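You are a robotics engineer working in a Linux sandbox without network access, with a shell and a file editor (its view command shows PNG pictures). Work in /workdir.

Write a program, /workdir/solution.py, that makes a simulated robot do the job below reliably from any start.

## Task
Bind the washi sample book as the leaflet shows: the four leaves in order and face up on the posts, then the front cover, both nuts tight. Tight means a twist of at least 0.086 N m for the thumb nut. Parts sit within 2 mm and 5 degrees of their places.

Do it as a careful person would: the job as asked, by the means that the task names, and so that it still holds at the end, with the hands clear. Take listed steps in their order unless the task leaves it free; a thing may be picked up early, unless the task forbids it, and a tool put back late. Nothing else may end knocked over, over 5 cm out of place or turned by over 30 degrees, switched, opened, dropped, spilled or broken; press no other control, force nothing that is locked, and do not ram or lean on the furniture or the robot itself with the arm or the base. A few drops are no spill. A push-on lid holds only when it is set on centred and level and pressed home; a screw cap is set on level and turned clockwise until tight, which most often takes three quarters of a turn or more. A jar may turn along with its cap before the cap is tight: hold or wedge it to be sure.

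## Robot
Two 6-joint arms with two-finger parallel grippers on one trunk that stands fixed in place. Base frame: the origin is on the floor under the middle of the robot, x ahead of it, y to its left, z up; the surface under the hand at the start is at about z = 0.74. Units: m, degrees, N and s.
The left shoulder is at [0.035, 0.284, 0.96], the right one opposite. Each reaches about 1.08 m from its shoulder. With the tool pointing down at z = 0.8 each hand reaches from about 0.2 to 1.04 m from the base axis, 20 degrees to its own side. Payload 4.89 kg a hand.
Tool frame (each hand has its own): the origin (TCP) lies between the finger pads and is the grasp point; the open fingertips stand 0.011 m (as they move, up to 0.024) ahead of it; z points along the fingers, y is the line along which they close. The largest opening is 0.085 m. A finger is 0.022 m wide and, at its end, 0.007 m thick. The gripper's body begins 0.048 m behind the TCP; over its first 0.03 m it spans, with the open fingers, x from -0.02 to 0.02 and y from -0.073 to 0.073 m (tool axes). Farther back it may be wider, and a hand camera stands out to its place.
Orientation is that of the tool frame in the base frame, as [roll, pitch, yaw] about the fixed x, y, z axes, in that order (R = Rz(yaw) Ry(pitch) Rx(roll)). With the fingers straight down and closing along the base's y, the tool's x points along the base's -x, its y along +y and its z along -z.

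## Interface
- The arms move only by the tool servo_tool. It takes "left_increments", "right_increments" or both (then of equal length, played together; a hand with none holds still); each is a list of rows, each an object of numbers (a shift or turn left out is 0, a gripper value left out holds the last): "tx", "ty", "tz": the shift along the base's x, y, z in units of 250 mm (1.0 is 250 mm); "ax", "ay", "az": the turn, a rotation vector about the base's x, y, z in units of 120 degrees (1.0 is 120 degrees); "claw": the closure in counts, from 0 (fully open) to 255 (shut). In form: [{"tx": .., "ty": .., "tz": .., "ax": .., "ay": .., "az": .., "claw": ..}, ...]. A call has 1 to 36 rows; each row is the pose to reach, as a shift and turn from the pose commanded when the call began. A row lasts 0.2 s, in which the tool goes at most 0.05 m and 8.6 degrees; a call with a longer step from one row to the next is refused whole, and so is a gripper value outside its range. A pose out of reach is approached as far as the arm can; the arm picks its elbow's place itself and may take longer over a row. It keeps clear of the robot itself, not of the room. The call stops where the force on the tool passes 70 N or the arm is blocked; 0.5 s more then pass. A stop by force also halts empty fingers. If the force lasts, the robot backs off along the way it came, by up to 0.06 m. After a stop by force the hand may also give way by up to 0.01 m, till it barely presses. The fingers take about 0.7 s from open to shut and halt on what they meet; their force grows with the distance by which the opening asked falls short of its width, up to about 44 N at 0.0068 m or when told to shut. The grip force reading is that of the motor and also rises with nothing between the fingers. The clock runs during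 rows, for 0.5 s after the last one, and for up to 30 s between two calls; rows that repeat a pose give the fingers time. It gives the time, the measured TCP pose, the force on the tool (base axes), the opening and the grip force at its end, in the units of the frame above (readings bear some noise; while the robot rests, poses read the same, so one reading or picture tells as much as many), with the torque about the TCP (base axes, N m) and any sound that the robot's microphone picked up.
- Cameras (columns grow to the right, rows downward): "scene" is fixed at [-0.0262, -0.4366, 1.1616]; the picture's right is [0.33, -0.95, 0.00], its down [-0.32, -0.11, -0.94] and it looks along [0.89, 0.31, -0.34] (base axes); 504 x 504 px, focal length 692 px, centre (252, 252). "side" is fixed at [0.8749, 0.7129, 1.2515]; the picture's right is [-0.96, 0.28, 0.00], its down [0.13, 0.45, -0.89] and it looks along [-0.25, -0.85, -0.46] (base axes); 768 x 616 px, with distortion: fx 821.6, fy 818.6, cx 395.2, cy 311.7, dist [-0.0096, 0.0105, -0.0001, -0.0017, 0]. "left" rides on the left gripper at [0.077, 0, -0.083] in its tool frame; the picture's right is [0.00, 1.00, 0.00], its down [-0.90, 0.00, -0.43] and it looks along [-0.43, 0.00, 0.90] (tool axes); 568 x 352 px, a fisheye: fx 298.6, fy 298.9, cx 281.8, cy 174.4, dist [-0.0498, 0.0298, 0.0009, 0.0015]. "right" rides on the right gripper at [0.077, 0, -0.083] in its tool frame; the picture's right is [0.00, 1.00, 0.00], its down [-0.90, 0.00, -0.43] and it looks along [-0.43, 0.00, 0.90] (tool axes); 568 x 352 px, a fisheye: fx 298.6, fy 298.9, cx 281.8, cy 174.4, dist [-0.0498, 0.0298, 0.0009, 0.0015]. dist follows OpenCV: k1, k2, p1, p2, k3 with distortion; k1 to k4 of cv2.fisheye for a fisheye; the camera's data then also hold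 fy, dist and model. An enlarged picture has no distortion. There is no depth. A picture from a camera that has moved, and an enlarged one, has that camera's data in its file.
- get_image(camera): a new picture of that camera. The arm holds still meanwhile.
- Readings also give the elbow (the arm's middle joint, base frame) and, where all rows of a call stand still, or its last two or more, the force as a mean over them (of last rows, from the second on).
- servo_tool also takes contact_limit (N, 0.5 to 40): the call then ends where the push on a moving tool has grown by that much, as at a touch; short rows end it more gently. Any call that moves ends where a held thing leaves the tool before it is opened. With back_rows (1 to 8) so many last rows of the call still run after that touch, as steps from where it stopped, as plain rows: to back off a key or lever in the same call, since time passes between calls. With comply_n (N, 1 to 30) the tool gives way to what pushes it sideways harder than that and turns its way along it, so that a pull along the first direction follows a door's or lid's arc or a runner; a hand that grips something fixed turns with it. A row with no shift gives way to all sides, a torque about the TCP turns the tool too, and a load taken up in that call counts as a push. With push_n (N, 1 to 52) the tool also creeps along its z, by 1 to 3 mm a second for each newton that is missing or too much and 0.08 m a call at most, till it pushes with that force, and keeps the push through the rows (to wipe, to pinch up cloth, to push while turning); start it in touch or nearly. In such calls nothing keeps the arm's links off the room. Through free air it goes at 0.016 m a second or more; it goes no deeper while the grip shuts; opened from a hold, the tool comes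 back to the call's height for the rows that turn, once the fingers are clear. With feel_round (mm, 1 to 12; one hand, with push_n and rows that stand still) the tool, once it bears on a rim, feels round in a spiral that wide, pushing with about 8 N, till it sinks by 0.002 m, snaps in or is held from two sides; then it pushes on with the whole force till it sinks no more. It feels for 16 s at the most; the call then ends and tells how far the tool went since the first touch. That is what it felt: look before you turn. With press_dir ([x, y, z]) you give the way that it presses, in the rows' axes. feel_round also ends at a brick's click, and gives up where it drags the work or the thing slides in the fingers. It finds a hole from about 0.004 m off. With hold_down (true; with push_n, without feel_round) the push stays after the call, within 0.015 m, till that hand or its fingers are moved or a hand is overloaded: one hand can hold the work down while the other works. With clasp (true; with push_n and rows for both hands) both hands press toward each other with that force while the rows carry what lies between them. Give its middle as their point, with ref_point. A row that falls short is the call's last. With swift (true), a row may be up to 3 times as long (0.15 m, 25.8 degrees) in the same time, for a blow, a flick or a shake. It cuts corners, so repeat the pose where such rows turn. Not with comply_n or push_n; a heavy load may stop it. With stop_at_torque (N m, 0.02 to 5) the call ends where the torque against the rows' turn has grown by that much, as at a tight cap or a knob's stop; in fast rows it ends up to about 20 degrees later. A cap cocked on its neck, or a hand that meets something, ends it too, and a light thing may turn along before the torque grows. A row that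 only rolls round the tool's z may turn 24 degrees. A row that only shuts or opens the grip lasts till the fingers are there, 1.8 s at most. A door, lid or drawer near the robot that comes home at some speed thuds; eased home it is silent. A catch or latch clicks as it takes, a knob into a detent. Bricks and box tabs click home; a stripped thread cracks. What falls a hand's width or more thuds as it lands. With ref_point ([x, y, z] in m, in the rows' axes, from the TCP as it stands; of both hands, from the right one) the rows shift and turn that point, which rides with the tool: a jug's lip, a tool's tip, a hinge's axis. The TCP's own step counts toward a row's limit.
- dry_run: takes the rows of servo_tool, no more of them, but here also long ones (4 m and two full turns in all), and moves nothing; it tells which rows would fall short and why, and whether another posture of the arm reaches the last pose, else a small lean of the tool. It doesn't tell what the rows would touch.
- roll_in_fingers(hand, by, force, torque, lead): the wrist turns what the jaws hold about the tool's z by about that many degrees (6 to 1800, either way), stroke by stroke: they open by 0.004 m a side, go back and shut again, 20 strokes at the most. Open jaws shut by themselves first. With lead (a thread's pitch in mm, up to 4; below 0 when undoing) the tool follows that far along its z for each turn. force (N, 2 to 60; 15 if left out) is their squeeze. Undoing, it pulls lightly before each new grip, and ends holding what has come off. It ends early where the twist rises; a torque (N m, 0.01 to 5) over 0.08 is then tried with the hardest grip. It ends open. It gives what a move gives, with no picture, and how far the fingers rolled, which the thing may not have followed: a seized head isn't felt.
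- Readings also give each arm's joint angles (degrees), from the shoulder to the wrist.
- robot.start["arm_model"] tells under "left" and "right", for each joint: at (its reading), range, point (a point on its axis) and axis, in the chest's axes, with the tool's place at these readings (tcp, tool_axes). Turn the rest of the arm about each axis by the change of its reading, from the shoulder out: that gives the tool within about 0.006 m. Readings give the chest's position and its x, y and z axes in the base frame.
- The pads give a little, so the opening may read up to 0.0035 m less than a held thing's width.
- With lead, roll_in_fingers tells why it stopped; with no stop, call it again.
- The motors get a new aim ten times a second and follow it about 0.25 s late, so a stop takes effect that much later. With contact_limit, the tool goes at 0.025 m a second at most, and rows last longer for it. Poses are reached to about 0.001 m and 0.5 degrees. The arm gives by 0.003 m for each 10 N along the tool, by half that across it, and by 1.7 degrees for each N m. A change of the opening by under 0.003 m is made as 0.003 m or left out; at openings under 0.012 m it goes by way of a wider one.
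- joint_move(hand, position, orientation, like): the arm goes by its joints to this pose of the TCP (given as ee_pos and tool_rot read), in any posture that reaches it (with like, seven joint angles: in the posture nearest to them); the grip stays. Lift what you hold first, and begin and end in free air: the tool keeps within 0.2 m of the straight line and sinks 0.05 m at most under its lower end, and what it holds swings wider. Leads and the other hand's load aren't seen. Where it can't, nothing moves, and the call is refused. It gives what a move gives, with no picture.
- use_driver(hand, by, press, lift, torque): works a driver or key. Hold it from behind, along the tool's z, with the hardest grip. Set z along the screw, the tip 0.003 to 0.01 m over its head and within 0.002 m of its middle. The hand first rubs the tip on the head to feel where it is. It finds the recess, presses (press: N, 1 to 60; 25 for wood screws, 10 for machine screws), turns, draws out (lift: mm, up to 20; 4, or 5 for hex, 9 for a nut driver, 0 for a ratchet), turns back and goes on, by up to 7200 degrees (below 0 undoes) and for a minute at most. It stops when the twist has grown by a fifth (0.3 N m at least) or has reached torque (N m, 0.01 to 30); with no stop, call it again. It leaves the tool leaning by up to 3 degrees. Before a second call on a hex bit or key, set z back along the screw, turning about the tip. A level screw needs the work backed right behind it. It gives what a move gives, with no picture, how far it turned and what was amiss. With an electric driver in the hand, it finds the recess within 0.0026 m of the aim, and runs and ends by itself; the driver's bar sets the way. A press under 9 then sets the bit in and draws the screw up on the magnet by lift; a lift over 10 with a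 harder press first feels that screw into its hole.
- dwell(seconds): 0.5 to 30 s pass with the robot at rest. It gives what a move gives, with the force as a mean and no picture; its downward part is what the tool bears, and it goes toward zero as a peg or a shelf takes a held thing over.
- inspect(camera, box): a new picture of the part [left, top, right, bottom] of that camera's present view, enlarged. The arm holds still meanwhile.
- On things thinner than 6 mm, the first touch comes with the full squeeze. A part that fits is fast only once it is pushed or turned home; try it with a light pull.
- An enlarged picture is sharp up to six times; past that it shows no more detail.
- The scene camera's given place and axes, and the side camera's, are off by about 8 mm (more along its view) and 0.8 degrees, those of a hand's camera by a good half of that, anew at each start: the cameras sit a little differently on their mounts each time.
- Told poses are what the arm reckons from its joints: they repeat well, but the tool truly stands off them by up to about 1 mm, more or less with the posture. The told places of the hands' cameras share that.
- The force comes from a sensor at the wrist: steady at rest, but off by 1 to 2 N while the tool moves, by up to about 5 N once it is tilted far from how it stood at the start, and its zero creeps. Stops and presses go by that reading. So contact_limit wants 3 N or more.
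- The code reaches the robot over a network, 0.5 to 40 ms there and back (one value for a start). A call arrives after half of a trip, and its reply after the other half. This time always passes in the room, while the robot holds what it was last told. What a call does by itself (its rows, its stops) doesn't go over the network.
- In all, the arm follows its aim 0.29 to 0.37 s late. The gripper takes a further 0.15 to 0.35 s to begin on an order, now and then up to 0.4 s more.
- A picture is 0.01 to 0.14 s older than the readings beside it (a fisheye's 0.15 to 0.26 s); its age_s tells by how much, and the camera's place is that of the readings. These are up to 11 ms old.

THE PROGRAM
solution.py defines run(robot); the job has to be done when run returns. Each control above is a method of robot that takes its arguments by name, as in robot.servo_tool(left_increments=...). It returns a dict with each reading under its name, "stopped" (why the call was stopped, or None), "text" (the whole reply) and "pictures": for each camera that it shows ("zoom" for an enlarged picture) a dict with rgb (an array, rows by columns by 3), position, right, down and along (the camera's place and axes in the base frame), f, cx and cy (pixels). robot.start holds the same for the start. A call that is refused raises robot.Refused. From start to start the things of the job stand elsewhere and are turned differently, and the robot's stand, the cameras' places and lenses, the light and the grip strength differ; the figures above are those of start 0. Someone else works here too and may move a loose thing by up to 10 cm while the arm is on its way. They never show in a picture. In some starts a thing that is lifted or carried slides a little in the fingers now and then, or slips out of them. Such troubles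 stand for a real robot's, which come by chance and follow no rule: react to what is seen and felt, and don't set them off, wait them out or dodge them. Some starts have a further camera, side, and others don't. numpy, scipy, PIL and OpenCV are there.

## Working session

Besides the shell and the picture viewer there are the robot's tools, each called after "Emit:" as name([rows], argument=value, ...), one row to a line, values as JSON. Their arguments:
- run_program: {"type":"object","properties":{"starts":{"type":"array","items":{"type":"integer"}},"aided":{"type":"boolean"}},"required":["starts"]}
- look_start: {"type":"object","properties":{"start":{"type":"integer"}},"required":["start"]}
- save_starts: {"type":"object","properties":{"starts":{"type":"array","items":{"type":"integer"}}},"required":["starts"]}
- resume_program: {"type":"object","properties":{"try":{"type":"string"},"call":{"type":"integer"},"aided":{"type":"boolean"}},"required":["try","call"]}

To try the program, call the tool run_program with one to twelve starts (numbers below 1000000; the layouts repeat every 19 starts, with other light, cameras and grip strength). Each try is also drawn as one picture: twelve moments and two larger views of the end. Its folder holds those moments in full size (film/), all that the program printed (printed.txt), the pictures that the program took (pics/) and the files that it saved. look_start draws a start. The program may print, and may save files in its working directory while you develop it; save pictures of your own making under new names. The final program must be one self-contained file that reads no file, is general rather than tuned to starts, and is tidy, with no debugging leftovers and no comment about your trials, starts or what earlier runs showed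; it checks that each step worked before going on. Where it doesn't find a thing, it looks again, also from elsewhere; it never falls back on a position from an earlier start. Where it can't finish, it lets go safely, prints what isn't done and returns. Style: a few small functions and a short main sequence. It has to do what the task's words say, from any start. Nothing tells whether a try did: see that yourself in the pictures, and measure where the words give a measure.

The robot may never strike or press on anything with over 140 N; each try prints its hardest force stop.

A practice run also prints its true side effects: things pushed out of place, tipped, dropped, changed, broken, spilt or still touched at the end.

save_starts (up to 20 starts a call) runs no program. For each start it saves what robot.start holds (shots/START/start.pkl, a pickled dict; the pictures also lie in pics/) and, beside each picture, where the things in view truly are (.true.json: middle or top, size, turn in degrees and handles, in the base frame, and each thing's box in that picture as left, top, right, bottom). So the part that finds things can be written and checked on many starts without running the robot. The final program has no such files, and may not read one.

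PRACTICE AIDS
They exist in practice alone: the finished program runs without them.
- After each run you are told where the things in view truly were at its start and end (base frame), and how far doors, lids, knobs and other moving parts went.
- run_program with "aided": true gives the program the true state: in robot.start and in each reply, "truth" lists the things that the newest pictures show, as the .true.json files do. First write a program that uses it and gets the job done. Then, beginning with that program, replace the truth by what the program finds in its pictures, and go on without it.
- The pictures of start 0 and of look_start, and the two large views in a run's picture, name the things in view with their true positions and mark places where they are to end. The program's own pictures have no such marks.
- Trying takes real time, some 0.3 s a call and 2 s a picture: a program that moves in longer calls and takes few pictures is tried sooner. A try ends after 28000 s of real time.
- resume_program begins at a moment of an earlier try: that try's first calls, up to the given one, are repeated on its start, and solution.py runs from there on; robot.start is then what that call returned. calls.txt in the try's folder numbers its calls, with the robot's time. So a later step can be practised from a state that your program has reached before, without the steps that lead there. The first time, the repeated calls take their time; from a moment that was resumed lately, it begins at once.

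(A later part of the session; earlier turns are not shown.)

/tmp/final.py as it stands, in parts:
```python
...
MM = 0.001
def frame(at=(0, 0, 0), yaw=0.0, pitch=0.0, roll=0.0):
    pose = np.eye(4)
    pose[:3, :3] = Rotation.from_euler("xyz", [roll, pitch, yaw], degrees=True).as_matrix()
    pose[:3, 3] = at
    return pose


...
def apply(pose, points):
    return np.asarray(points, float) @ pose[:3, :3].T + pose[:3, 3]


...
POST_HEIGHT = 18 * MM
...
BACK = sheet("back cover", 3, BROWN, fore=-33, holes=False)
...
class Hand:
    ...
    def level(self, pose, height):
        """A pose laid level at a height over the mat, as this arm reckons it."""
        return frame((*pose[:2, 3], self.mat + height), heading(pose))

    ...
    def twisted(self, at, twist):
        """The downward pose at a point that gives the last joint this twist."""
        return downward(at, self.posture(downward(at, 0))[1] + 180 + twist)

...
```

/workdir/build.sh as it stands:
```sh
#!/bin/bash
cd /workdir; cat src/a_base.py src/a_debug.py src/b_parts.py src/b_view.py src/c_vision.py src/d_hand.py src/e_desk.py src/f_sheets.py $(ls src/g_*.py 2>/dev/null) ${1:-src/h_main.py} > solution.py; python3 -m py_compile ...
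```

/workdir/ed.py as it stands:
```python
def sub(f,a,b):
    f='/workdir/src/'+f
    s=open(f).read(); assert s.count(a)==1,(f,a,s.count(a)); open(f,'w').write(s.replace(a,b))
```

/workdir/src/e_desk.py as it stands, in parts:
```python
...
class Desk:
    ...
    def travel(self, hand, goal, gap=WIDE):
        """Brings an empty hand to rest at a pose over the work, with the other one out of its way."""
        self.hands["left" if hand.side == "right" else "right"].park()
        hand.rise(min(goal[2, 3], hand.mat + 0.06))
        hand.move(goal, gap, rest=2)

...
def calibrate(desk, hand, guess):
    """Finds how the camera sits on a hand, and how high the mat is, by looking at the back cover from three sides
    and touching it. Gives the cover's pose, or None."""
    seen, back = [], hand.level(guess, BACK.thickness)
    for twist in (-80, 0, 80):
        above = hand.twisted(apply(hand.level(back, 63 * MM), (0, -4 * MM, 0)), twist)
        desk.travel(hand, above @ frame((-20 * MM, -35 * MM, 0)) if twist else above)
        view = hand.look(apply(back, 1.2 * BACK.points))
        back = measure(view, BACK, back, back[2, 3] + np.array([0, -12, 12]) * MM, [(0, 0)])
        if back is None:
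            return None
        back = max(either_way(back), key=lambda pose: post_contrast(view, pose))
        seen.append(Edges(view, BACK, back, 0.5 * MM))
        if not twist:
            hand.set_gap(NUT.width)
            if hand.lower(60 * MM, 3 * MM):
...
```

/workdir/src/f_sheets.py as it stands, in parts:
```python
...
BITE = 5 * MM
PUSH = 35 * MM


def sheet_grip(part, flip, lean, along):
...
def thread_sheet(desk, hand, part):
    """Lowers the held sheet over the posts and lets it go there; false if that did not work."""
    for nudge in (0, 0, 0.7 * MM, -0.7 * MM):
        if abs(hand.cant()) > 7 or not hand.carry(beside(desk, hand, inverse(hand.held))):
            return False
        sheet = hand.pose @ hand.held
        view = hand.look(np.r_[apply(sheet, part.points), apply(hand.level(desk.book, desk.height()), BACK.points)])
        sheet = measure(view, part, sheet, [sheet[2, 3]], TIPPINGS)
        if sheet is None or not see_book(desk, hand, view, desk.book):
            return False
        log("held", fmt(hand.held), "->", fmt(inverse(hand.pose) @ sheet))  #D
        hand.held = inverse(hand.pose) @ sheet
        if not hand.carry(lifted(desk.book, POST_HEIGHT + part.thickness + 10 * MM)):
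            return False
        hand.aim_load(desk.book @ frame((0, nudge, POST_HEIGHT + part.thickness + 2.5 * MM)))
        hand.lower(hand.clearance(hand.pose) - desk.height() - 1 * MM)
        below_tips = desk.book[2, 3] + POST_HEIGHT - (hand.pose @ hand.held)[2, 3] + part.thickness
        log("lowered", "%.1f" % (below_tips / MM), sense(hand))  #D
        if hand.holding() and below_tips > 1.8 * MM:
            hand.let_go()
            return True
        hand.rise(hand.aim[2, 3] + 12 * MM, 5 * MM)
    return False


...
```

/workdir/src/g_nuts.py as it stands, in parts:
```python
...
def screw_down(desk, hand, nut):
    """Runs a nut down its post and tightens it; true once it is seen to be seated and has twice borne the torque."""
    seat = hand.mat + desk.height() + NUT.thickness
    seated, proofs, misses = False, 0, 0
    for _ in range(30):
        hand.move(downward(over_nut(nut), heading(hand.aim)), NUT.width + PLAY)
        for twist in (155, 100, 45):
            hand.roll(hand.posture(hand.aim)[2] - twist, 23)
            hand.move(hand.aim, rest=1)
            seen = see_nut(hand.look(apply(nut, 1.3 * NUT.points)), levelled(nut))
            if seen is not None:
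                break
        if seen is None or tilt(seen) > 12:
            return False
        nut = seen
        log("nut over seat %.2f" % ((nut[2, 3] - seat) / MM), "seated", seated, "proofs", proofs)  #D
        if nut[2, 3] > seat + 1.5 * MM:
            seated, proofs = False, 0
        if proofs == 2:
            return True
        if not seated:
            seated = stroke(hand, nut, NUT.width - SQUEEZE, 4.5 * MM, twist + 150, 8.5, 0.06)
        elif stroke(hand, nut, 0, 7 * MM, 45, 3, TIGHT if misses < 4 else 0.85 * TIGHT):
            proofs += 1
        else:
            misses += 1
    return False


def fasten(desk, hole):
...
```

```bash
cd /workdir && cat t19.py e8.py ed.py st.sh sl.sh; cp -r src src_038
```

```text
import glob,re,sys,collections,numpy as np
D=[];X=[];fails=collections.Counter();n=0
for f in sorted(glob.glob('/workdir/runs/%s_*/log.txt'%sys.argv[1])):
    T=open(f).read(); run=f.split('/')[-2]
    y=dict((m[1],float(m[2])) for m in re.finditer(r'calib (\w+) .*?yaw (\S+)',T))
    if len(y)==2: D.append(((y['left']-y['right']+180)%360-180,run))
    E=collections.defaultdict(list); last=None
    for l in T.split('\n'):
        if l.startswith('  pic'): ctx,side=l.split()[2:4]
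        if l.startswith('lowered'):
            n+=1
            if float(l.split()[1])<1.8: fails[run]+=1
        if l.startswith('on stack?') and ctx=='see_bound': E[side].append([float(v) for v in l[11:].split()[:2]])
    for s,v in E.items(): X.append((np.mean(v,0).round(2).tolist(),len(v),run,s))
d=np.array([v for v,_ in D]); print('yaw left-right: rms %.2f'%np.sqrt((d**2).mean()),len(d),[(round(v,2),r) for v,r in sorted(D,key=lambda t:-abs(t[0]))[:6]])
x=np.array([v[0] for v in X]); print('stack error rms',np.sqrt((x**2).mean(0)).round(2),sorted(X,key=lambda t:-abs(t[0][0]))[:6])
print('lowerings',n,'failed',sum(fails.values()),dict(fails))
FORCE=[]
def attempts(self):
    k=2+2*(int(abs(self.book[0,3])*1e3)//3%2) if not FORCE else FORCE[0]
    FORCE[:]=[6-k]
    for self.setbacks in range(k,k+ATTEMPTS): yield
Desk.attempts=attempts


def run(robot):
    desk = Desk(robot)
    to_do = [f"the {part.name} on the posts" for part in LEAFLET_ORDER] + ["the first nut", "the second nut"]
    try:
        prepare(desk)
        for part in LEAFLET_ORDER:
            bind(desk, part)
            to_do.pop(0)
        for hole in HOLES:
            fasten(desk, hole)
            to_do.pop(0)
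        print("The book is bound and both nuts are tight.")
    except (Unfinished, robot.Refused) as trouble:
        print(f"Stopped: {trouble}. Not done: {', '.join(to_do)}.")
    for hand in desk.hands.values():
        hand.put_back()
        hand.park()
def sub(f,a,b):
    f='/workdir/src/'+f
    s=open(f).read(); assert s.count(a)==1,(f,a,s.count(a)); open(f,'w').write(s.replace(a,b))
#!/bin/bash
# one-line-per-event summary
for d in "$@"; do echo "== $d"; python3 - $d <<'P'
import sys,re
L=open(f'/workdir/runs/{sys.argv[1]}/log.txt').read().split('\n')
o=[]
for l in L:
    if l.startswith('calib'): o.append('cal%s(%s)'%(l[6],l.split('[')[-1].split()[1] if l.split('[')[-1].split() else ''))
    elif l.startswith('plan'): w=l.split(); o.append('| %s %s%s/%s@%s'%(w[1],w[3][0],w[4],w[5],w[6]))
    elif l.startswith('held') and '->' in l:
        a,b=[[float(x) for x in re.findall(r'-?\d+\.\d+',p)] for p in l.split('->')]
        if abs(a[4]-b[4])>1.5 or max(abs(a[i]-b[i]) for i in range(3))>1.5: o.append('slide(%.0f,%.0f,%.0fdeg)'%(b[0]-a[0],b[2]-a[2],b[4]-a[4]))
    elif l.startswith('held'):
        a=[float(x) for x in re.findall(r'-?\d+\.\d+',l)]; o.append('h(%.1f,%.1f,%.1f,%.0f)'%(a[0],a[1],a[2],a[4]))
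    elif l.startswith('lowered'): o.append('low'+l.split()[1])
    elif l.startswith('gripped nut') and abs(float(l.split()[2]))<=1.8: o.append('| nut')
    elif l.startswith('set sunk'): o.append('sunk'+l.split()[2])
    elif l.startswith('  turned'): w=l.split(); o.append('.' if w[2]=='False' and int(w[1])>290 else w[1]+w[2][0])
    elif l.startswith('nut over') and l.endswith('proofs 2'): o.append('seat'+l.split()[3])
    elif 'held thing left' in l: o.append('SLIP@'+l.split()[2])
    elif 'SHORT' in l: o.append('SHORT@'+l.split()[2])
    elif 'STOP' in l and 'as much as was asked' not in l and 'torque grew' not in l: o.append('STOP@'+l.split()[2])
    elif l.startswith('TIP'): o.append('TIP'+l.split()[8][:2])
    elif l.startswith('RECOVER'): o.append('R')
    elif l.startswith('PUSH'): o.append('PUSH'+''.join(l.split()[1:]))
    elif l.startswith('gripped') and abs(float(l.split()[2]))>1.8: o.append('MISS')
    elif l.startswith('!'): o.append(l)
print(' '.join(o).replace('. .','..').replace('. .','..'))
P
done
#!/bin/bash
# short log
grep -v '^spot\|  posts\|  pressed\|  pic' runs/$1/log.txt | sed 's/stopped in row/row/; s/the force on the tool changed.*off \[/touch off [/; s/ tilt 0.00//g; s/ hand)//' | cut -c1-${2:-170}
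```

```bash
cd /workdir && python3 - <<'E'
from ed import sub
sub('e_desk.py','''    """Finds how the camera sits on a hand, and how high the mat is, by looking at the back cover from three sides
    and touching it. Gives the cover's pose, or None."""
    seen, back = [], hand.level(guess, BACK.thickness)
    for twist in (-80, 0, 80):
        above = hand.twisted(apply(hand.level(back, 63 * MM), (0, -4 * MM, 0)), twist)
        desk.travel(hand, above @ frame((-20 * MM, -35 * MM, 0)) if twist else above)
''','''    """Finds how the camera sits on a hand, and how high the mat is, by looking at the back cover from five places
    and touching it. Gives the cover's pose, or None."""
    seen, back = [], hand.level(guess, BACK.thickness)
    for twist, aside in ((-80, -40), (-80, 40), (0, 0), (80, 40), (80, -40)):
        above = hand.twisted(apply(hand.level(back, 63 * MM), (0, -4 * MM, 0)), twist)
        desk.travel(hand, above @ frame((-20 * MM, aside * MM, 0)) if twist else above)
''')
sub('f_sheets.py','''    for nudge in (0, 0, 0.7 * MM, -0.7 * MM):
''','''    for nudge in NUDGES:
''')
sub('f_sheets.py','''desk.book @ frame((0, nudge, POST_HEIGHT + part.thickness + 2.5 * MM)))''','''desk.book @ frame(nudge + [0, 0, POST_HEIGHT + part.thickness + 2.5 * MM]))''')
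sub('f_sheets.py','''PUSH = 35 * MM
''','''PUSH = 35 * MM
NUDGES = np.array([(0, 0, 0), (1, 0, 0), (-1, 0, 0), (0, 0.8, 0), (0, -0.8, 0)]) * MM
''')
sub('g_nuts.py','''        else:
            misses += 1
''','''        else:
            misses += 1
            seated = misses % 2 == 1
''')
E
./build.sh e8.py
```

```text
1219 solution.py
```

Emit:
run_program(starts=[13,49,29,1,3,5,7,9,10,12,14,16])

```text
start 13: the program ran to its end; ended at 722 s after 367 calls; force stops 0; side effects: none; picture: runs/039_start13/film.png
truly, at the start (base frame, m): back cover middle [0.64, -0.053, 0.758], turned 165.0 degrees; blue sample leaf middle [0.813, 0.068, 0.763], turned -132.0 degrees; green sample leaf middle [0.574, -0.299, 0.763], turned -137.0 degrees; yellow sample leaf middle [0.878, 0.006, 0.763], turned -136.0 degrees; pink sample leaf middle [0.748, 0.131, 0.763], turned -131.0 degrees; front cover middle [0.512, -0.239, 0.763], turned -132.0 degrees; thumb nut middle [0.479, -0.12, 0.753], turned 4.0 degrees; thumb nut middle [0.434, -0.191, 0.753], turned -134.0 degrees; sample book leaflet middle [0.83, -0.315, 0.873], turned -140.0 degrees; short leaf rest middle [0.545, -0.271, 0.755], turned -134.0 degrees; black work mat middle [0.637, -0.061, 0.744], turned -134.0 degrees; long leaf rest middle [0.816, 0.065, 0.755], turned -134.0 degrees
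truly, at the end (base frame, m): back cover middle [0.649, -0.052, 0.758], turned 169.0 degrees; blue sample leaf middle [0.65, -0.051, 0.752], turned 168.0 degrees; green sample leaf middle [0.65, -0.051, 0.754], turned 168.0 degrees; yellow sample leaf middle [0.65, -0.052, 0.756], turned 168.0 degrees; pink sample leaf middle [0.65, -0.052, 0.758], turned 168.0 degrees; front cover middle [0.649, -0.056, 0.76], turned 168.0 degrees; thumb nut middle [0.69, -0.08, 0.767], turned 58.0 degrees; thumb nut middle [0.601, -0.062, 0.767], turned 168.0 degrees; short leaf rest middle [0.545, -0.271, 0.755], turned -134.0 degrees
The book is bound and both nuts are tight.

start 49: the program ran to its end; ended at 767 s after 382 calls; force stops 0; side effects: none; picture: runs/039_start49/film.png
truly, at the start (base frame, m): back cover middle [0.649, -0.058, 0.758], turned 138.0 degrees; blue sample leaf middle [0.786, 0.036, 0.763], turned -134.0 degrees; green sample leaf middle [0.537, -0.324, 0.763], turned -139.0 degrees; yellow sample leaf middle [0.849, -0.028, 0.763], turned -138.0 degrees; pink sample leaf middle [0.723, 0.101, 0.763], turned -133.0 degrees; front cover middle [0.477, -0.263, 0.763], turned -134.0 degrees; thumb nut middle [0.447, -0.167, 0.753], turned -136.0 degrees; thumb nut middle [0.422, -0.202, 0.753], turned 35.0 degrees; short leaf rest middle [0.509, -0.295, 0.755], turned -136.0 degrees; black work mat middle [0.607, -0.088, 0.744], turned -136.0 degrees; long leaf rest middle [0.789, 0.034, 0.755], turned -136.0 degrees; sample book leaflet middle [0.903, -0.264, 0.873], turned -144.0 degrees
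truly, at the end (base frame, m): back cover middle [0.658, -0.056, 0.758], turned 143.0 degrees; blue sample leaf middle [0.658, -0.057, 0.752], turned 143.0 degrees; green sample leaf middle [0.658, -0.056, 0.754], turned 143.0 degrees; yellow sample leaf middle [0.658, -0.056, 0.756], turned 143.0 degrees; pink sample leaf middle [0.659, -0.056, 0.758], turned 143.0 degrees; front cover middle [0.656, -0.059, 0.76], turned 143.0 degrees; thumb nut middle [0.61, -0.045, 0.767], turned 140.0 degrees; thumb nut middle [0.682, -0.099, 0.767], turned 94.0 degrees; short leaf rest middle [0.509, -0.295, 0.755], turned -136.0 degrees
The book is bound and both nuts are tight.

start 29: the program ran to its end; ended at 1109 s after 509 calls; force stops 0; side effects: none; picture: runs/039_start29/film.png
truly, at the start (base frame, m): back cover middle [0.678, 0.005, 0.758], turned 7.0 degrees; blue sample leaf middle [0.819, 0.149, 0.763], turned -133.0 degrees; green sample leaf middle [0.578, -0.217, 0.763], turned -138.0 degrees; yellow sample leaf middle [0.884, 0.086, 0.763], turned -137.0 degrees; pink sample leaf middle [0.755, 0.212, 0.763], turned -132.0 degrees; front cover middle [0.517, -0.157, 0.763], turned -133.0 degrees; thumb nut middle [0.484, -0.061, 0.753], turned -135.0 degrees; thumb nut middle [0.439, -0.108, 0.753], turned -135.0 degrees; short leaf rest middle [0.549, -0.188, 0.755], turned -135.0 degrees; sample book leaflet middle [0.761, -0.279, 0.873], turned -136.0 degrees; long leaf rest middle [0.822, 0.146, 0.755], turned -135.0 degrees; black work mat middle [0.643, 0.021, 0.744], turned -135.0 degrees
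truly, at the end (base frame, m): back cover middle [0.722, 0.032, 0.758], turned -2.0 degrees; blue sample leaf middle [0.722, 0.032, 0.752], turned -2.0 degrees; green sample leaf middle [0.722, 0.032, 0.754], turned -2.0 degrees; yellow sample leaf middle [0.722, 0.031, 0.756], turned -2.0 degrees; pink sample leaf middle [0.722, 0.032, 0.758], turned -2.0 degrees; front cover middle [0.721, 0.036, 0.76], turned -2.0 degrees; thumb nut middle [0.678, 0.053, 0.767], turned 109.0 degrees; thumb nut middle [0.767, 0.05, 0.767], turned -17.0 degrees; short leaf rest middle [0.55, -0.188, 0.755], turned -135.0 degrees; sample book leaflet middle [0.761, -0.279, 0.873], turned -136.0 degrees
The book is bound and both nuts are tight.

start 1: the program ran to its end; ended at 748 s after 389 calls; force stops 0; side effects: none; picture: runs/039_start1/film.png
truly, at the start (base frame, m): back cover middle [0.682, 0.044, 0.758], turned -109.0 degrees; blue sample leaf middle [0.857, 0.178, 0.763], turned -133.0 degrees; green sample leaf middle [0.612, -0.186, 0.763], turned -138.0 degrees; yellow sample leaf middle [0.92, 0.114, 0.763], turned -137.0 degrees; pink sample leaf middle [0.793, 0.241, 0.763], turned -132.0 degrees; front cover middle [0.552, -0.125, 0.763], turned -133.0 degrees; thumb nut middle [0.502, -0.029, 0.753], turned -131.0 degrees; thumb nut middle [0.459, -0.086, 0.753], turned -31.0 degrees; sample book leaflet middle [0.832, -0.239, 0.873], turned -135.0 degrees; short leaf rest middle [0.583, -0.157, 0.755], turned -135.0 degrees; long leaf rest middle [0.86, 0.175, 0.755], turned -135.0 degrees; black work mat middle [0.679, 0.051, 0.744], turned -135.0 degrees
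truly, at the end (base frame, m): back cover middle [0.7, 0.028, 0.758], turned -106.0 degrees; blue sample leaf middle [0.701, 0.028, 0.752], turned -106.0 degrees; green sample leaf middle [0.701, 0.029, 0.754], turned -106.0 degrees; yellow sample leaf middle [0.701, 0.028, 0.756], turned -106.0 degrees; pink sample leaf middle [0.701, 0.028, 0.758], turned -106.0 degrees; front cover middle [0.704, 0.028, 0.76], turned -106.0 degrees; thumb nut middle [0.732, 0.065, 0.767], turned -122.0 degrees; thumb nut middle [0.707, -0.021, 0.767], turned -34.0 degrees; short leaf rest middle [0.584, -0.158, 0.755], turned -135.0 degrees
The book is bound and both nuts are tight.

start 3: the program ran to its end; ended at 696 s after 355 calls; force stops 0; side effects: none; picture: runs/039_start3/film.png
truly, at the start (base frame, m): back cover middle [0.763, -0.043, 0.758], turned 167.0 degrees; blue sample leaf middle [0.885, 0.056, 0.763], turned -133.0 degrees; green sample leaf middle [0.641, -0.308, 0.763], turned -138.0 degrees; yellow sample leaf middle [0.948, -0.008, 0.763], turned -137.0 degrees; pink sample leaf middle [0.821, 0.119, 0.763], turned -132.0 degrees; front cover middle [0.58, -0.248, 0.763], turned -133.0 degrees; thumb nut middle [0.526, -0.17, 0.753], turned -83.0 degrees; thumb nut middle [0.499, -0.221, 0.753], turned 133.0 degrees; short leaf rest middle [0.612, -0.279, 0.755], turned -135.0 degrees; black work mat middle [0.707, -0.071, 0.744], turned -135.0 degrees; long leaf rest middle [0.887, 0.053, 0.755], turned -135.0 degrees; sample book leaflet middle [0.916, -0.318, 0.873], turned -139.0 degrees
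truly, at the end (base frame, m): back cover middle [0.771, -0.039, 0.758], turned 173.0 degrees; blue sample leaf middle [0.772, -0.039, 0.752], turned 173.0 degrees; green sample leaf middle [0.772, -0.04, 0.754], turned 174.0 degrees; yellow sample leaf middle [0.771, -0.039, 0.756], turned 174.0 degrees; pink sample leaf middle [0.772, -0.038, 0.758], turned 174.0 degrees; front cover middle [0.772, -0.042, 0.76], turned 173.0 degrees; thumb nut middle [0.814, -0.064, 0.767], turned 166.0 degrees; thumb nut middle [0.724, -0.054, 0.767], turned -156.0 degrees; short leaf rest middle [0.612, -0.279, 0.755], turned -135.0 degrees
The book is bound and both nuts are tight.

start 5: the program ran to its end; ended at 730 s after 370 calls; force stops 0; side effects: none; picture: runs/039_start5/film.png
truly, at the start (base frame, m): back cover middle [0.683, 0.024, 0.758], turned -135.0 degrees; blue sample leaf middle [0.849, 0.162, 0.763], turned -133.0 degrees; green sample leaf middle [0.605, -0.202, 0.763], turned -138.0 degrees; yellow sample leaf middle [0.913, 0.098, 0.763], turned -137.0 degrees; pink sample leaf middle [0.785, 0.225, 0.763], turned -132.0 degrees; front cover middle [0.544, -0.142, 0.763], turned -133.0 degrees; thumb nut middle [0.513, -0.02, 0.753], turned 43.0 degrees; thumb nut middle [0.467, -0.092, 0.753], turned -135.0 degrees; short leaf rest middle [0.576, -0.173, 0.755], turned -135.0 degrees; long leaf rest middle [0.852, 0.159, 0.755], turned -135.0 degrees; sample book leaflet middle [0.85, -0.244, 0.873], turned -136.0 degrees; black work mat middle [0.672, 0.035, 0.744], turned -135.0 degrees
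truly, at the end (base frame, m): back cover middle [0.692, 0.029, 0.758], turned -137.0 degrees; blue sample leaf middle [0.692, 0.029, 0.752], turned -136.0 degrees; green sample leaf middle [0.693, 0.029, 0.754], turned -137.0 degrees; yellow sample leaf middle [0.693, 0.03, 0.756], turned -136.0 degrees; pink sample leaf middle [0.692, 0.029, 0.758], turned -136.0 degrees; front cover middle [0.696, 0.027, 0.76], turned -136.0 degrees; thumb nut middle [0.739, 0.045, 0.767], turned 21.0 degrees; thumb nut middle [0.674, -0.017, 0.767], turned -28.0 degrees; short leaf rest middle [0.577, -0.173, 0.755], turned -135.0 degrees
The book is bound and both nuts are tight.

start 7: the program ran to its end; ended at 730 s after 369 calls; force stops 0; side effects: none; picture: runs/039_start7/film.png
truly, at the start (base frame, m): back cover middle [0.711, 0.125, 0.758], turned 145.0 degrees; blue sample leaf middle [0.849, 0.232, 0.763], turned -133.0 degrees; green sample leaf middle [0.605, -0.132, 0.763], turned -138.0 degrees; yellow sample leaf middle [0.913, 0.169, 0.763], turned -137.0 degrees; pink sample leaf middle [0.786, 0.296, 0.763], turned -132.0 degrees; front cover middle [0.544, -0.071, 0.763], turned -133.0 degrees; thumb nut middle [0.513, 0.025, 0.753], turned -135.0 degrees; thumb nut middle [0.45, -0.028, 0.753], turned 45.0 degrees; short leaf rest middle [0.576, -0.103, 0.755], turned -135.0 degrees; sample book leaflet middle [0.829, -0.174, 0.873], turned -139.0 degrees; black work mat middle [0.672, 0.106, 0.744], turned -135.0 degrees; long leaf rest middle [0.852, 0.23, 0.755], turned -135.0 degrees
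truly, at the end (base frame, m): back cover middle [0.719, 0.126, 0.758], turned 147.0 degrees; blue sample leaf middle [0.719, 0.126, 0.752], turned 147.0 degrees; green sample leaf middle [0.719, 0.126, 0.754], turned 147.0 degrees; yellow sample leaf middle [0.72, 0.126, 0.756], turned 147.0 degrees; pink sample leaf middle [0.719, 0.126, 0.758], turned 147.0 degrees; front cover middle [0.717, 0.122, 0.76], turned 147.0 degrees; thumb nut middle [0.67, 0.135, 0.767], turned -55.0 degrees; thumb nut middle [0.745, 0.085, 0.767], turned -51.0 degrees; short leaf rest middle [0.577, -0.103, 0.755], turned -135.0 degrees
The book is bound and both nuts are tight.

start 9: the program ran to its end; ended at 694 s after 345 calls; force stops 0; side effects: none; picture: runs/039_start9/film.png
truly, at the start (base frame, m): back cover middle [0.639, -0.011, 0.758], turned -134.0 degrees; blue sample leaf middle [0.803, 0.129, 0.763], turned -132.0 degrees; green sample leaf middle [0.565, -0.239, 0.763], turned -137.0 degrees; yellow sample leaf middle [0.868, 0.067, 0.763], turned -136.0 degrees; pink sample leaf middle [0.738, 0.192, 0.763], turned -131.0 degrees; front cover middle [0.503, -0.179, 0.763], turned -132.0 degrees; thumb nut middle [0.47, -0.084, 0.753], turned -134.0 degrees; thumb nut middle [0.425, -0.131, 0.753], turned -134.0 degrees; short leaf rest middle [0.536, -0.211, 0.755], turned -134.0 degrees; black work mat middle [0.628, 0.0, 0.744], turned -134.0 degrees; sample book leaflet middle [0.9, -0.188, 0.873], turned -129.0 degrees; long leaf rest middle [0.806, 0.127, 0.755], turned -134.0 degrees
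truly, at the end (base frame, m): back cover middle [0.65, -0.009, 0.758], turned -131.0 degrees; blue sample leaf middle [0.65, -0.009, 0.752], turned -131.0 degrees; green sample leaf middle [0.65, -0.008, 0.754], turned -131.0 degrees; yellow sample leaf middle [0.65, -0.009, 0.756], turned -131.0 degrees; pink sample leaf middle [0.65, -0.008, 0.758], turned -131.0 degrees; front cover middle [0.652, -0.011, 0.76], turned -131.0 degrees; thumb nut middle [0.635, -0.056, 0.767], turned -26.0 degrees; thumb nut middle [0.695, 0.012, 0.767], turned 166.0 degrees; short leaf rest middle [0.537, -0.21, 0.755], turned -134.0 degrees
The book is bound and both nuts are tight.

start 10: the program ran to its end; ended at 701 s after 349 calls; force stops 0; side effects: none; picture: runs/039_start10/film.png
truly, at the start (base frame, m): back cover middle [0.678, 0.005, 0.758], turned 7.0 degrees; blue sample leaf middle [0.819, 0.149, 0.763], turned -133.0 degrees; green sample leaf middle [0.578, -0.217, 0.763], turned -138.0 degrees; yellow sample leaf middle [0.884, 0.086, 0.763], turned -137.0 degrees; pink sample leaf middle [0.755, 0.212, 0.763], turned -132.0 degrees; front cover middle [0.517, -0.157, 0.763], turned -133.0 degrees; thumb nut middle [0.484, -0.061, 0.753], turned -135.0 degrees; thumb nut middle [0.439, -0.108, 0.753], turned -135.0 degrees; long leaf rest middle [0.822, 0.146, 0.755], turned -135.0 degrees; sample book leaflet middle [0.761, -0.279, 0.873], turned -136.0 degrees; black work mat middle [0.643, 0.021, 0.744], turned -135.0 degrees; short leaf rest middle [0.549, -0.188, 0.755], turned -135.0 degrees
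truly, at the end (base frame, m): back cover middle [0.691, 0.009, 0.758], turned 8.0 degrees; blue sample leaf middle [0.69, 0.009, 0.752], turned 8.0 degrees; green sample leaf middle [0.69, 0.009, 0.754], turned 8.0 degrees; yellow sample leaf middle [0.69, 0.009, 0.756], turned 8.0 degrees; pink sample leaf middle [0.689, 0.009, 0.758], turned 7.0 degrees; front cover middle [0.689, 0.013, 0.76], turned 7.0 degrees; thumb nut middle [0.643, 0.023, 0.767], turned 115.0 degrees; thumb nut middle [0.733, 0.035, 0.767], turned -4.0 degrees; short leaf rest middle [0.549, -0.188, 0.755], turned -135.0 degrees; sample book leaflet middle [0.761, -0.279, 0.873], turned -136.0 degrees
The book is bound and both nuts are tight.

start 12: the program ran to its end; ended at 753 s after 383 calls; force stops 0; side effects: none; picture: runs/039_start12/film.png
truly, at the start (base frame, m): back cover middle [0.718, -0.082, 0.758], turned -135.0 degrees; blue sample leaf middle [0.885, 0.056, 0.763], turned -133.0 degrees; green sample leaf middle [0.641, -0.308, 0.763], turned -138.0 degrees; yellow sample leaf middle [0.948, -0.008, 0.763], turned -137.0 degrees; pink sample leaf middle [0.821, 0.119, 0.763], turned -132.0 degrees; front cover middle [0.58, -0.248, 0.763], turned -133.0 degrees; thumb nut middle [0.561, -0.139, 0.753], turned 68.0 degrees; thumb nut middle [0.537, -0.187, 0.753], turned 17.0 degrees; short leaf rest middle [0.612, -0.279, 0.755], turned -135.0 degrees; sample book leaflet middle [0.892, -0.319, 0.873], turned -131.0 degrees; black work mat middle [0.707, -0.071, 0.744], turned -135.0 degrees
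truly, at the end (base frame, m): back cover middle [0.726, -0.072, 0.758], turned -125.0 degrees; blue sample leaf middle [0.726, -0.071, 0.752], turned -125.0 degrees; green sample leaf middle [0.726, -0.072, 0.754], turned -125.0 degrees; yellow sample leaf middle [0.726, -0.071, 0.756], turned -125.0 degrees; pink sample leaf middle [0.726, -0.071, 0.758], turned -125.0 degrees; front cover middle [0.729, -0.073, 0.76], turned -125.0 degrees; thumb nut middle [0.768, -0.047, 0.767], turned 10.0 degrees; thumb nut middle [0.716, -0.12, 0.767], turned 143.0 degrees; short leaf rest middle [0.612, -0.279, 0.755], turned -135.0 degrees
The book is bound and both nuts are tight.

start 14: the program ran to its end; ended at 750 s after 368 calls; force stops 0; side effects: none; picture: runs/039_start14/film.png
truly, at the start (base frame, m): back cover middle [0.723, 0.067, 0.758], turned -8.0 degrees; blue sample leaf middle [0.885, 0.197, 0.763], turned -133.0 degrees; green sample leaf middle [0.641, -0.167, 0.763], turned -138.0 degrees; yellow sample leaf middle [0.948, 0.134, 0.763], turned -137.0 degrees; pink sample leaf middle [0.821, 0.261, 0.763], turned -132.0 degrees; front cover middle [0.58, -0.106, 0.763], turned -133.0 degrees; thumb nut middle [0.564, -0.008, 0.753], turned 49.0 degrees; thumb nut middle [0.522, -0.035, 0.753], turned -150.0 degrees; short leaf rest middle [0.612, -0.138, 0.755], turned -135.0 degrees; sample book leaflet middle [0.952, -0.148, 0.873], turned -123.0 degrees; black work mat middle [0.707, 0.071, 0.744], turned -135.0 degrees
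truly, at the end (base frame, m): back cover middle [0.731, 0.066, 0.758], turned -6.0 degrees; blue sample leaf middle [0.731, 0.065, 0.752], turned -6.0 degrees; green sample leaf middle [0.73, 0.066, 0.754], turned -6.0 degrees; yellow sample leaf middle [0.73, 0.066, 0.756], turned -5.0 degrees; pink sample leaf middle [0.73, 0.065, 0.758], turned -6.0 degrees; front cover middle [0.73, 0.069, 0.76], turned -6.0 degrees; thumb nut middle [0.778, 0.081, 0.767], turned 152.0 degrees; thumb nut middle [0.688, 0.091, 0.767], turned 149.0 degrees; short leaf rest middle [0.612, -0.138, 0.755], turned -135.0 degrees
The book is bound and both nuts are tight.

start 16: the program ran to its end; ended at 796 s after 389 calls; force stops 0; side effects: none; picture: runs/039_start16/film.png
truly, at the start (base frame, m): back cover middle [0.665, -0.064, 0.758], turned 57.0 degrees; blue sample leaf middle [0.814, 0.056, 0.763], turned -133.0 degrees; green sample leaf middle [0.57, -0.308, 0.763], turned -138.0 degrees; yellow sample leaf middle [0.878, -0.008, 0.763], turned -137.0 degrees; pink sample leaf middle [0.75, 0.119, 0.763], turned -132.0 degrees; front cover middle [0.509, -0.248, 0.763], turned -133.0 degrees; thumb nut middle [0.477, -0.152, 0.753], turned -135.0 degrees; thumb nut middle [0.442, -0.166, 0.753], turned -90.0 degrees; long leaf rest middle [0.817, 0.053, 0.755], turned -135.0 degrees; black work mat middle [0.636, -0.071, 0.744], turned -135.0 degrees; short leaf rest middle [0.541, -0.279, 0.755], turned -135.0 degrees; sample book leaflet middle [0.912, -0.257, 0.873], turned -144.0 degrees
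truly, at the end (base frame, m): back cover middle [0.67, -0.051, 0.758], turned 57.0 degrees; blue sample leaf middle [0.67, -0.05, 0.752], turned 58.0 degrees; green sample leaf middle [0.67, -0.051, 0.754], turned 58.0 degrees; yellow sample leaf middle [0.67, -0.051, 0.756], turned 58.0 degrees; pink sample leaf middle [0.671, -0.051, 0.758], turned 57.0 degrees; front cover middle [0.667, -0.05, 0.76], turned 57.0 degrees; thumb nut middle [0.678, -0.002, 0.767], turned 171.0 degrees; thumb nut middle [0.629, -0.078, 0.767], turned 41.0 degrees; short leaf rest middle [0.541, -0.279, 0.755], turned -135.0 degrees
The book is bound and both nuts are tight.
```

```bash
cd /workdir; python3 t19.py 039; ./st.sh $(cd runs; ls -d 039_*)
```

```text
yaw left-right: rms 0.21 12 [(-0.4, '039_start13'), (0.3, '039_start12'), (0.28, '039_start49'), (-0.23, '039_start3'), (-0.22, '039_start29'), (0.21, '039_start16')]
stack error rms [0.37 0.22] [([0.7, -0.2], 1, '039_start3', 'left'), ([0.67, -0.03], 3, '039_start49', 'right'), ([0.6, 0.4], 1, '039_start13', 'left'), ([-0.6, -0.15], 2, '039_start49', 'left'), ([-0.53, -0.17], 3, '039_start12', 'left'), ([-0.5, 0.3], 3, '039_start16', 'right')]
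lowerings 66 failed 6 {'039_start12': 4, '039_start29': 2}
== 039_start1
call(0.2) calr(0.19) low14.3 low13.3 low10.4 low8.1 low8.0 | nut h(1.1,-0.0,16.7,0) sunk1.87 ....... 49T 22T 13T 7T seat1.59 5T 4T 4T seat1.24 R | nut h(1.0,0.0,16.5,0) sunk2.20 ....... 45T 30T 2T seat1.02 R
== 039_start10
call(0.49) calr(0.28) low13.7 low13.4 low10.1 low8.5 low7.4 | nut h(0.5,-0.1,16.9,1) sunk1.25 ....... 35T 26T 26T seat0.67 R | nut h(-0.1,-0.2,17.2,0) sunk2.26 ....... 51T 34T 7T seat0.47 R
== 039_start12
call(0.45) calr(0.51) low-0.7 low-0.3 low0.1 low-0.8 low13.8 low13.1 low13.4 low8.7 low7.2 | nut h(0.3,-0.1,17.5,0) sunk1.63 ....... 48T 30T 3T seat0.80 R | nut h(0.6,-0.2,17.4,0) sunk2.02 ... 45T ... 297T 16T 13T seat0.63 R
== 039_start13
call(0.72) calr(0.23) low13.2 low13.5 low10.5 low7.8 low7.5 | nut h(-0.0,0.1,17.5,0) sunk1.79 ....... 53T 45F 13T 12T seat0.35 R | nut h(-0.0,-0.3,17.3,0) sunk2.13 ....... 48T 32T 4T seat0.35 R
== 039_start14
call(0.39) calr(0.28) SLIP@88.7 R | blue l180/18@13 low15.1 low12.3 SLIP@170.3 R low13.4 low8.5 slide(0,2,0deg) low9.2 | nut h(0.2,-0.1,16.9,0) sunk1.85 ....... 44T 28T 36T seat0.33 R | nut h(-0.1,-0.1,17.2,0) sunk1.69 ....... 44T 24T 35T seat0.63 R
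== 039_start16
call(0.38) calr(0.3) low12.8 slide(0,4,4deg) low12.9 low10.3 SLIP@203.4 R | pink l0/18@0 low7.4 low8.4 | nut h(0.1,-0.3,17.6,0) sunk2.05 ....... 47T 29T 3T seat0.73 R | nut SLIP@558.1 R | nut h(0.4,-0.3,17.7,0) sunk2.01 ....... 42T 21T 25T seat0.66 R
== 039_start29
call(0.22) calr(0.34) SLIP@88.2 R | blue l0/18@-52 SLIP@120.7 MISS PUSH[0.25.0.]-0.5 R | blue l180/18@-52 MISS PUSH[0.25.0.]-0.4 R | blue l180/18@-52 MISS PUSH[0.25.0.]6.7 PUSH[70.0.0.]0.7 R | blue l180/18@-52 MISS PUSH[0.25.0.]6.5 PUSH[70.0.0.]0.7 R | blue l180/18@-52 MISS PUSH[0.25.0.]0.0 R | blue l0/-18@-52 SLIP@381.1 R | blue l0/18@-39 SLIP@421.4 R | blue l0/18@0 low17.0 low11.2 slide(0,2,2deg) low11.0 low8.3 low1.3 low1.4 low7.3 | nut h(2.0,0.1,16.1,1) sunk1.29 ....... 36T 27T 2T seat0.64 R | nut h(0.8,-0.0,16.9,0) sunk1.95 ..... 70T . 276T 12T 19T seat0.51 R
== 039_start3
call(0.36) calr(1.45) low14.2 low11.1 low13.1 low10.0 low7.5 | nut h(0.4,0.1,16.8,0) sunk2.08 ....... 34T 25T 24T seat0.36 R | nut h(1.1,0.1,17.6,0) sunk2.17 ....... 62T 19T 16T seat0.48 R
== 039_start49
call(0.29) calr(0.36) low13.8 low11.1 low10.0 low8.5 low7.2 | nut h(-5.7,-0.0,17.3,0) sunk2.30 . 202T .... 188T 45F 45F 164T 36T 6T seat0.27 R | nut h(0.0,-0.0,17.3,0) sunk2.33 ....... 51T 10T 3T seat0.08 R
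== 039_start5
call(0.21) calr(0.32) low13.9 low12.7 slide(-0,4,5deg) low12.7 low9.2 low7.1 MISS R | nut h(1.0,0.0,17.6,0) sunk2.16 ....... 53T 17T 9T seat0.42 R | nut h(0.1,-0.1,16.5,0) sunk1.63 ....... 61T 13T 11T seat1.03 R
== 039_start7
call(0.26) calr(0.58) low15.4 low11.8 slide(0,3,4deg) low11.6 low8.1 SLIP@229.9 R | front l180/0@-52 slide(1,4,4deg) low2.6 | nut h(-0.0,-0.2,17.6,0) sunk1.78 ....... 32T 17T 6T seat0.14 R | nut h(0.1,-0.2,16.6,0) sunk1.93 ....... 48T 10T 4T seat0.33 R
== 039_start9
call(0.3) calr(0.26) low13.1 low12.7 low10.2 low8.2 low6.2 | nut h(0.9,0.0,17.5,0) sunk2.05 ....... 30T 31T 2T seat0.40 R | nut h(0.0,0.1,19.6,0) sunk2.13 ... 46T ... 304T 8T 8T seat0.86 R
```

```bash
cd /workdir && ./sl.sh 039_start12 200 | head -90; for r in 030 031 032 036 038 039; do grep -h 'proofs 2' runs/${r}_*/log.txt 2>/dev/null | awk -v r=$r '{s+=$4; q+=$4*$4; n++; if($4>m)m=$4; if($4<l)l=$4} END{if(n)print r, n, s/n, sqrt(q/n-s*s/n/n), l, m}'; done
```

```text
mat (710.1 -74.2 748.0 yaw 45.00)
  measure back cover (715.7 -81.7 749.8 yaw 45.34 tilt 0.23) [1.   0.94 1.   1.  ] like 0.96 True
  measure back cover (721.0 -87.6 749.4 yaw -134.67 tilt 0.28) [1.   1.   0.64 1.  ] like 0.94 True
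  measure back cover (723.0 -85.5 749.8 yaw -134.70 tilt 0.13) [0.93 1.   1.   0.89] like 0.96 True
   STOP left 23.2 row 16 (left: touch off [ 0.11 -0.28 24.2 ] F [-0.4, -0.4, 1.3] T [0.05, -0.06, 0.01] gap 0.0188 grip 0.0
  measure back cover (721.3 -83.0 749.3 yaw -134.63 tilt 0.35) [0.87 1.   1.   0.82] like 0.93 True
  measure back cover (720.9 -83.6 749.7 yaw -134.59 tilt 0.24) [1. 1. 1. 1.] like 0.97 True
calib left [-0.45 -1.16 -1.81] [ 0.04 -0.22  0.22] (720.8 -85.4 750.9 yaw -134.92 tilt 0.12) [0.19 0.45 0.85]
  measure back cover (713.5 -79.5 754.9 yaw 45.52 tilt 0.55) [1.   0.94 1.   1.  ] like 0.96 True
  measure back cover (719.5 -85.7 754.8 yaw -134.49 tilt 0.50) [0.9 1.  1.  1. ] like 0.96 True
  measure back cover (715.4 -80.3 755.2 yaw 45.56 tilt 0.54) [1.   0.91 1.   1.  ] like 0.96 True
   STOP right 54.7 row 16 (right: touch off [ 0.28  0.63 24.7 ] F [0.0, 0.1, 1.4] T [-0.03, 0.01, 0.03] gap 0.0179 grip 0.0
  measure back cover (722.6 -84.0 754.8 yaw -134.42 tilt 0.47) [1.   0.91 1.   0.79] like 0.92 True
  measure back cover (723.0 -85.0 754.8 yaw -134.22 tilt 0.65) [1. 1. 1. 1.] like 0.97 True
calib right [2.72 0.39 3.21] [ 0.64 -0.4   0.68] (720.9 -84.6 751.4 yaw -135.22 tilt 0.13) [0.15 0.51 1.21]
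mat (706.6 -70.7 748.4 yaw 45.00)
preplan blue leaf left 180 0 0 1.00 [0 0 0 0 0 0]
  measure blue leaf (886.9 52.2 763.9 yaw -132.94 tilt 0.37) [1.   1.   1.   1.   1.   0.83] like 0.89 True
on stack? (-214.2 19.8 11.0 yaw 2.28)
preplan blue leaf left 180 0 0 0.99 [0 0 0 0 0 0]
gripped sheet 0.1 F [-0.9, -0.1, 2.7] T [0.03, -0.15, 0.02] gap 0.0501 grip 17.1
  measure blue leaf (650.3 -44.4 785.2 yaw -135.10 tilt 0.50) [0.87 0.83 1.   1.   0.92 1.  ] like 0.84 True
  measure back cover (721.4 -85.7 750.1 yaw -134.80) [0.93 0.81 0.57 1.  ] like 0.90 True
  post [ 0.2  -0.25  0.  ] margin 2.14
  post [-0.15 -0.8   0.  ] margin 1.86
  book (720.9 -84.6 751.4 yaw -135.22) -> (721.4 -86.2 750.1 yaw -134.71)
held (-0.2 0.5 17.1 yaw -179.86 tilt 0.14) -> (0.2 0.2 17.0 yaw 180.00 tilt 0.35)
   aim [ 0.26 -0.95  0.19] yaw -0.12
   aim [-0.04  0.25  0.39] yaw -0.12
   STOP left 94.2 row 4 (left: touch off [-0.14  0.68 14.14] F [-1.0, -0.2, 1.0] T [0.07, -0.12, -0.01] gap 0.0501 grip 17.2
lowered -0.7 F [-1.0, -0.2, 1.0] T [0.07, -0.12, -0.01] gap 0.0501 grip 17.2
  measure blue leaf (650.1 -47.4 784.9 yaw -134.60 tilt 0.21) [0.88 0.83 1.   1.   0.83 1.  ] like 0.83 True
  measure back cover (721.3 -85.8 750.1 yaw -134.77) [0.93 0.8  0.32 1.  ] like 0.90 True
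  post [ 0.2  -0.15  0.  ] margin 2.16
  post [-0.15 -0.85  0.  ] margin 1.87
  book (721.4 -86.2 750.1 yaw -134.71) -> (721.3 -86.3 750.1 yaw -134.62)
held (0.2 0.2 17.0 yaw 180.00 tilt 0.35) -> (0.2 0.2 17.0 yaw -180.00 tilt 0.23)
   aim [ 0.14 -0.16 -0.33] yaw -0.01
   STOP left 103.8 row 5 (left: touch off [ 0.3   0.27 14.47] F [-0.4, 0.5, 0.2] T [-0.03, -0.08, 0.02] gap 0.0501 grip 17.0
lowered -0.3 F [-0.4, 0.5, 0.2] T [-0.03, -0.08, 0.02] gap 0.0501 grip 17.0
  measure blue leaf (650.3 -46.8 784.7 yaw -134.59 tilt 0.19) [0.87 0.84 1.   1.   0.83 1.  ] like 0.84 True
  measure back cover (721.4 -85.7 750.4 yaw -134.77) [0.91 0.81 0.   1.  ] like 0.89 True
  measure back cover (721.4 -85.7 750.4 yaw -134.77) [0.91 0.81 0.   1.  ] like 0.89 True
  post [ 0.2  -0.25  0.  ] margin 2.12
  post [-0.25 -0.8   0.  ] margin 1.88
  book (721.3 -86.3 750.1 yaw -134.62) -> (721.3 -86.2 750.4 yaw -134.72)
held (0.2 0.2 17.0 yaw -180.00 tilt 0.23) -> (0.2 0.2 17.0 yaw 179.99 tilt 0.33)
   aim [ 0.24 -0.57 -0.22] yaw -0.13
   aim [-0.56 -0.17 -0.02] yaw -0.13
   aim [ 0.54  0.23 -0.02] yaw -0.13
   STOP left 116.6 row 5 (left: touch off [-0.01  0.4  14.06] F [-0.4, -0.5, -0.1] T [0.07, -0.04, 0.01] gap 0.0501 grip 17.0
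lowered 0.1 F [-0.4, -0.5, -0.1] T [0.07, -0.04, 0.01] gap 0.0501 grip 17.0
  measure blue leaf (649.7 -46.5 784.8 yaw -134.59 tilt 0.06) [0.87 0.86 1.   1.   0.92 1.  ] like 0.84 True
  measure back cover (721.4 -85.7 750.0 yaw -134.74) [0.91 0.83 0.5  1.  ] like 0.90 True
  post [ 0.2 -0.2  0. ] margin 2.15
  post [-0.2  -0.85  0.  ] margin 1.88
  book (721.3 -86.2 750.4 yaw -134.72) -> (721.4 -86.2 750.0 yaw -134.63)
held (0.2 0.2 17.0 yaw 179.99 tilt 0.33) -> (0.2 0.2 17.0 yaw 179.99 tilt 0.39)
   aim [ 0.04 -0.7  -0.28] yaw -0.04
   aim [ 0.54  0.4  -0.38] yaw -0.04
   aim [-0.86 -0.4  -0.18] yaw -0.04
   STOP left 129.2 row 5 (left: touch off [-0.17  0.7  14.81] F [-0.9, 0.6, 0.3] T [-0.04, -0.12, -0.02] gap 0.0501 grip 17.0
lowered -0.8 F [-0.9, 0.6, 0.3] T [-0.04, -0.12, -0.02] gap 0.0501 grip 17.0
  measure blue leaf (649.7 -46.6 784.6 yaw -134.59 tilt 0.14) [0.87 0.84 1.   1.   0.83 1.  ] like 0.84 True
  measure back cover (721.4 -85.7 750.0 yaw -134.71) [0.93 0.83 0.61 1.  ] like 0.90 True
  post [ 0.2 -0.2  0. ] margin 2.15
  post [-0.15 -0.75  0.  ] margin 1.90
  book (721.4 -86.2 750.0 yaw -134.63) -> (721.4 -86.2 750.0 yaw -134.62)
held (0.2 0.2 17.0 yaw 179.99 tilt 0.39) -> (0.2 0.2 17.0 yaw 179.99 tilt 0.46)
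   aim [ 0.5  -0.32 -0.34] yaw -0.03
   aim [-0.4   0.08 -0.24] yaw -0.03
lowered 13.8 F [-0.9, 0.2, 0.3] T [-0.04, -0.14, 0.01] gap 0.0501 grip 17.3
  measure blue leaf (721.5 -85.8 753.3 yaw -134.60) [1.   1.   1.   1.   0.75 0.67] like 0.84 True
on stack? (-0.4 -0.1 0.4 yaw 0.02)
preplan green leaf right 0 0 -13 0.93 [0 0 0 0 0]
  measure green leaf (643.4 -310.9 764.7 yaw -138.20 tilt 0.08) [1.   0.98 1.   1.   0.92 1.  ] like 0.85 True
on stack? (214.7 102.4 9.3 yaw -3.58)
preplan green leaf right 0 0 -13 0.93 [0 0 0 0 0]
gripped sheet 0.1 F [0.0, -0.1, 0.5] T [0.01, 0.02, 0.02] gap 0.0501 grip 17.7
  measure green leaf (671.8 -22.1 785.7 yaw -134.60 tilt 0.23) [0.86 0.84 1.   1.   1.   0.83] like 0.81 True
  measure blue leaf (720.9 -85.5 753.9 yaw -134.87) [0.9  0.83 1.   0.75 0.75 0.75] like 0.87 True
  post [0.1 0.  0. ] margin 1.77
  post [-0.3   0.15  0.  ] margin 2.24
  book (721.4 -86.2 750.0 yaw -134.62) -> (720.9 -85.3 751.9 yaw -135.12)
held (13.7 -1.0 16.7 yaw 0.40 tilt 0.14) -> (13.8 -0.1 16.8 yaw 0.30 tilt 0.10)
   aim [ 0.15 -0.95 -0.78] yaw -0.02
   aim [ 0.15 -0.95 -0.68] yaw -0.02
   aim [-0.15  0.35 -0.58] yaw -0.02
lowered 13.1 F [0.1, 0.2, 0.4] T [-0.01, 0.04, 0.0] gap 0.0501 grip 17.0
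  measure green leaf (720.7 -85.8 755.5 yaw -135.13) [1.   1.   1.   1.   0.58 0.67] like 0.86 True
030 16 0.348125 0.314687 -0.43 0.71
031 24 0.515417 0.261326 -0.11 1.00
032 22 0.437273 0.289799 -0.25 1.02
038 16 0.516875 0.321961  1.15
039 25 0.5996 0.341672  1.59
```

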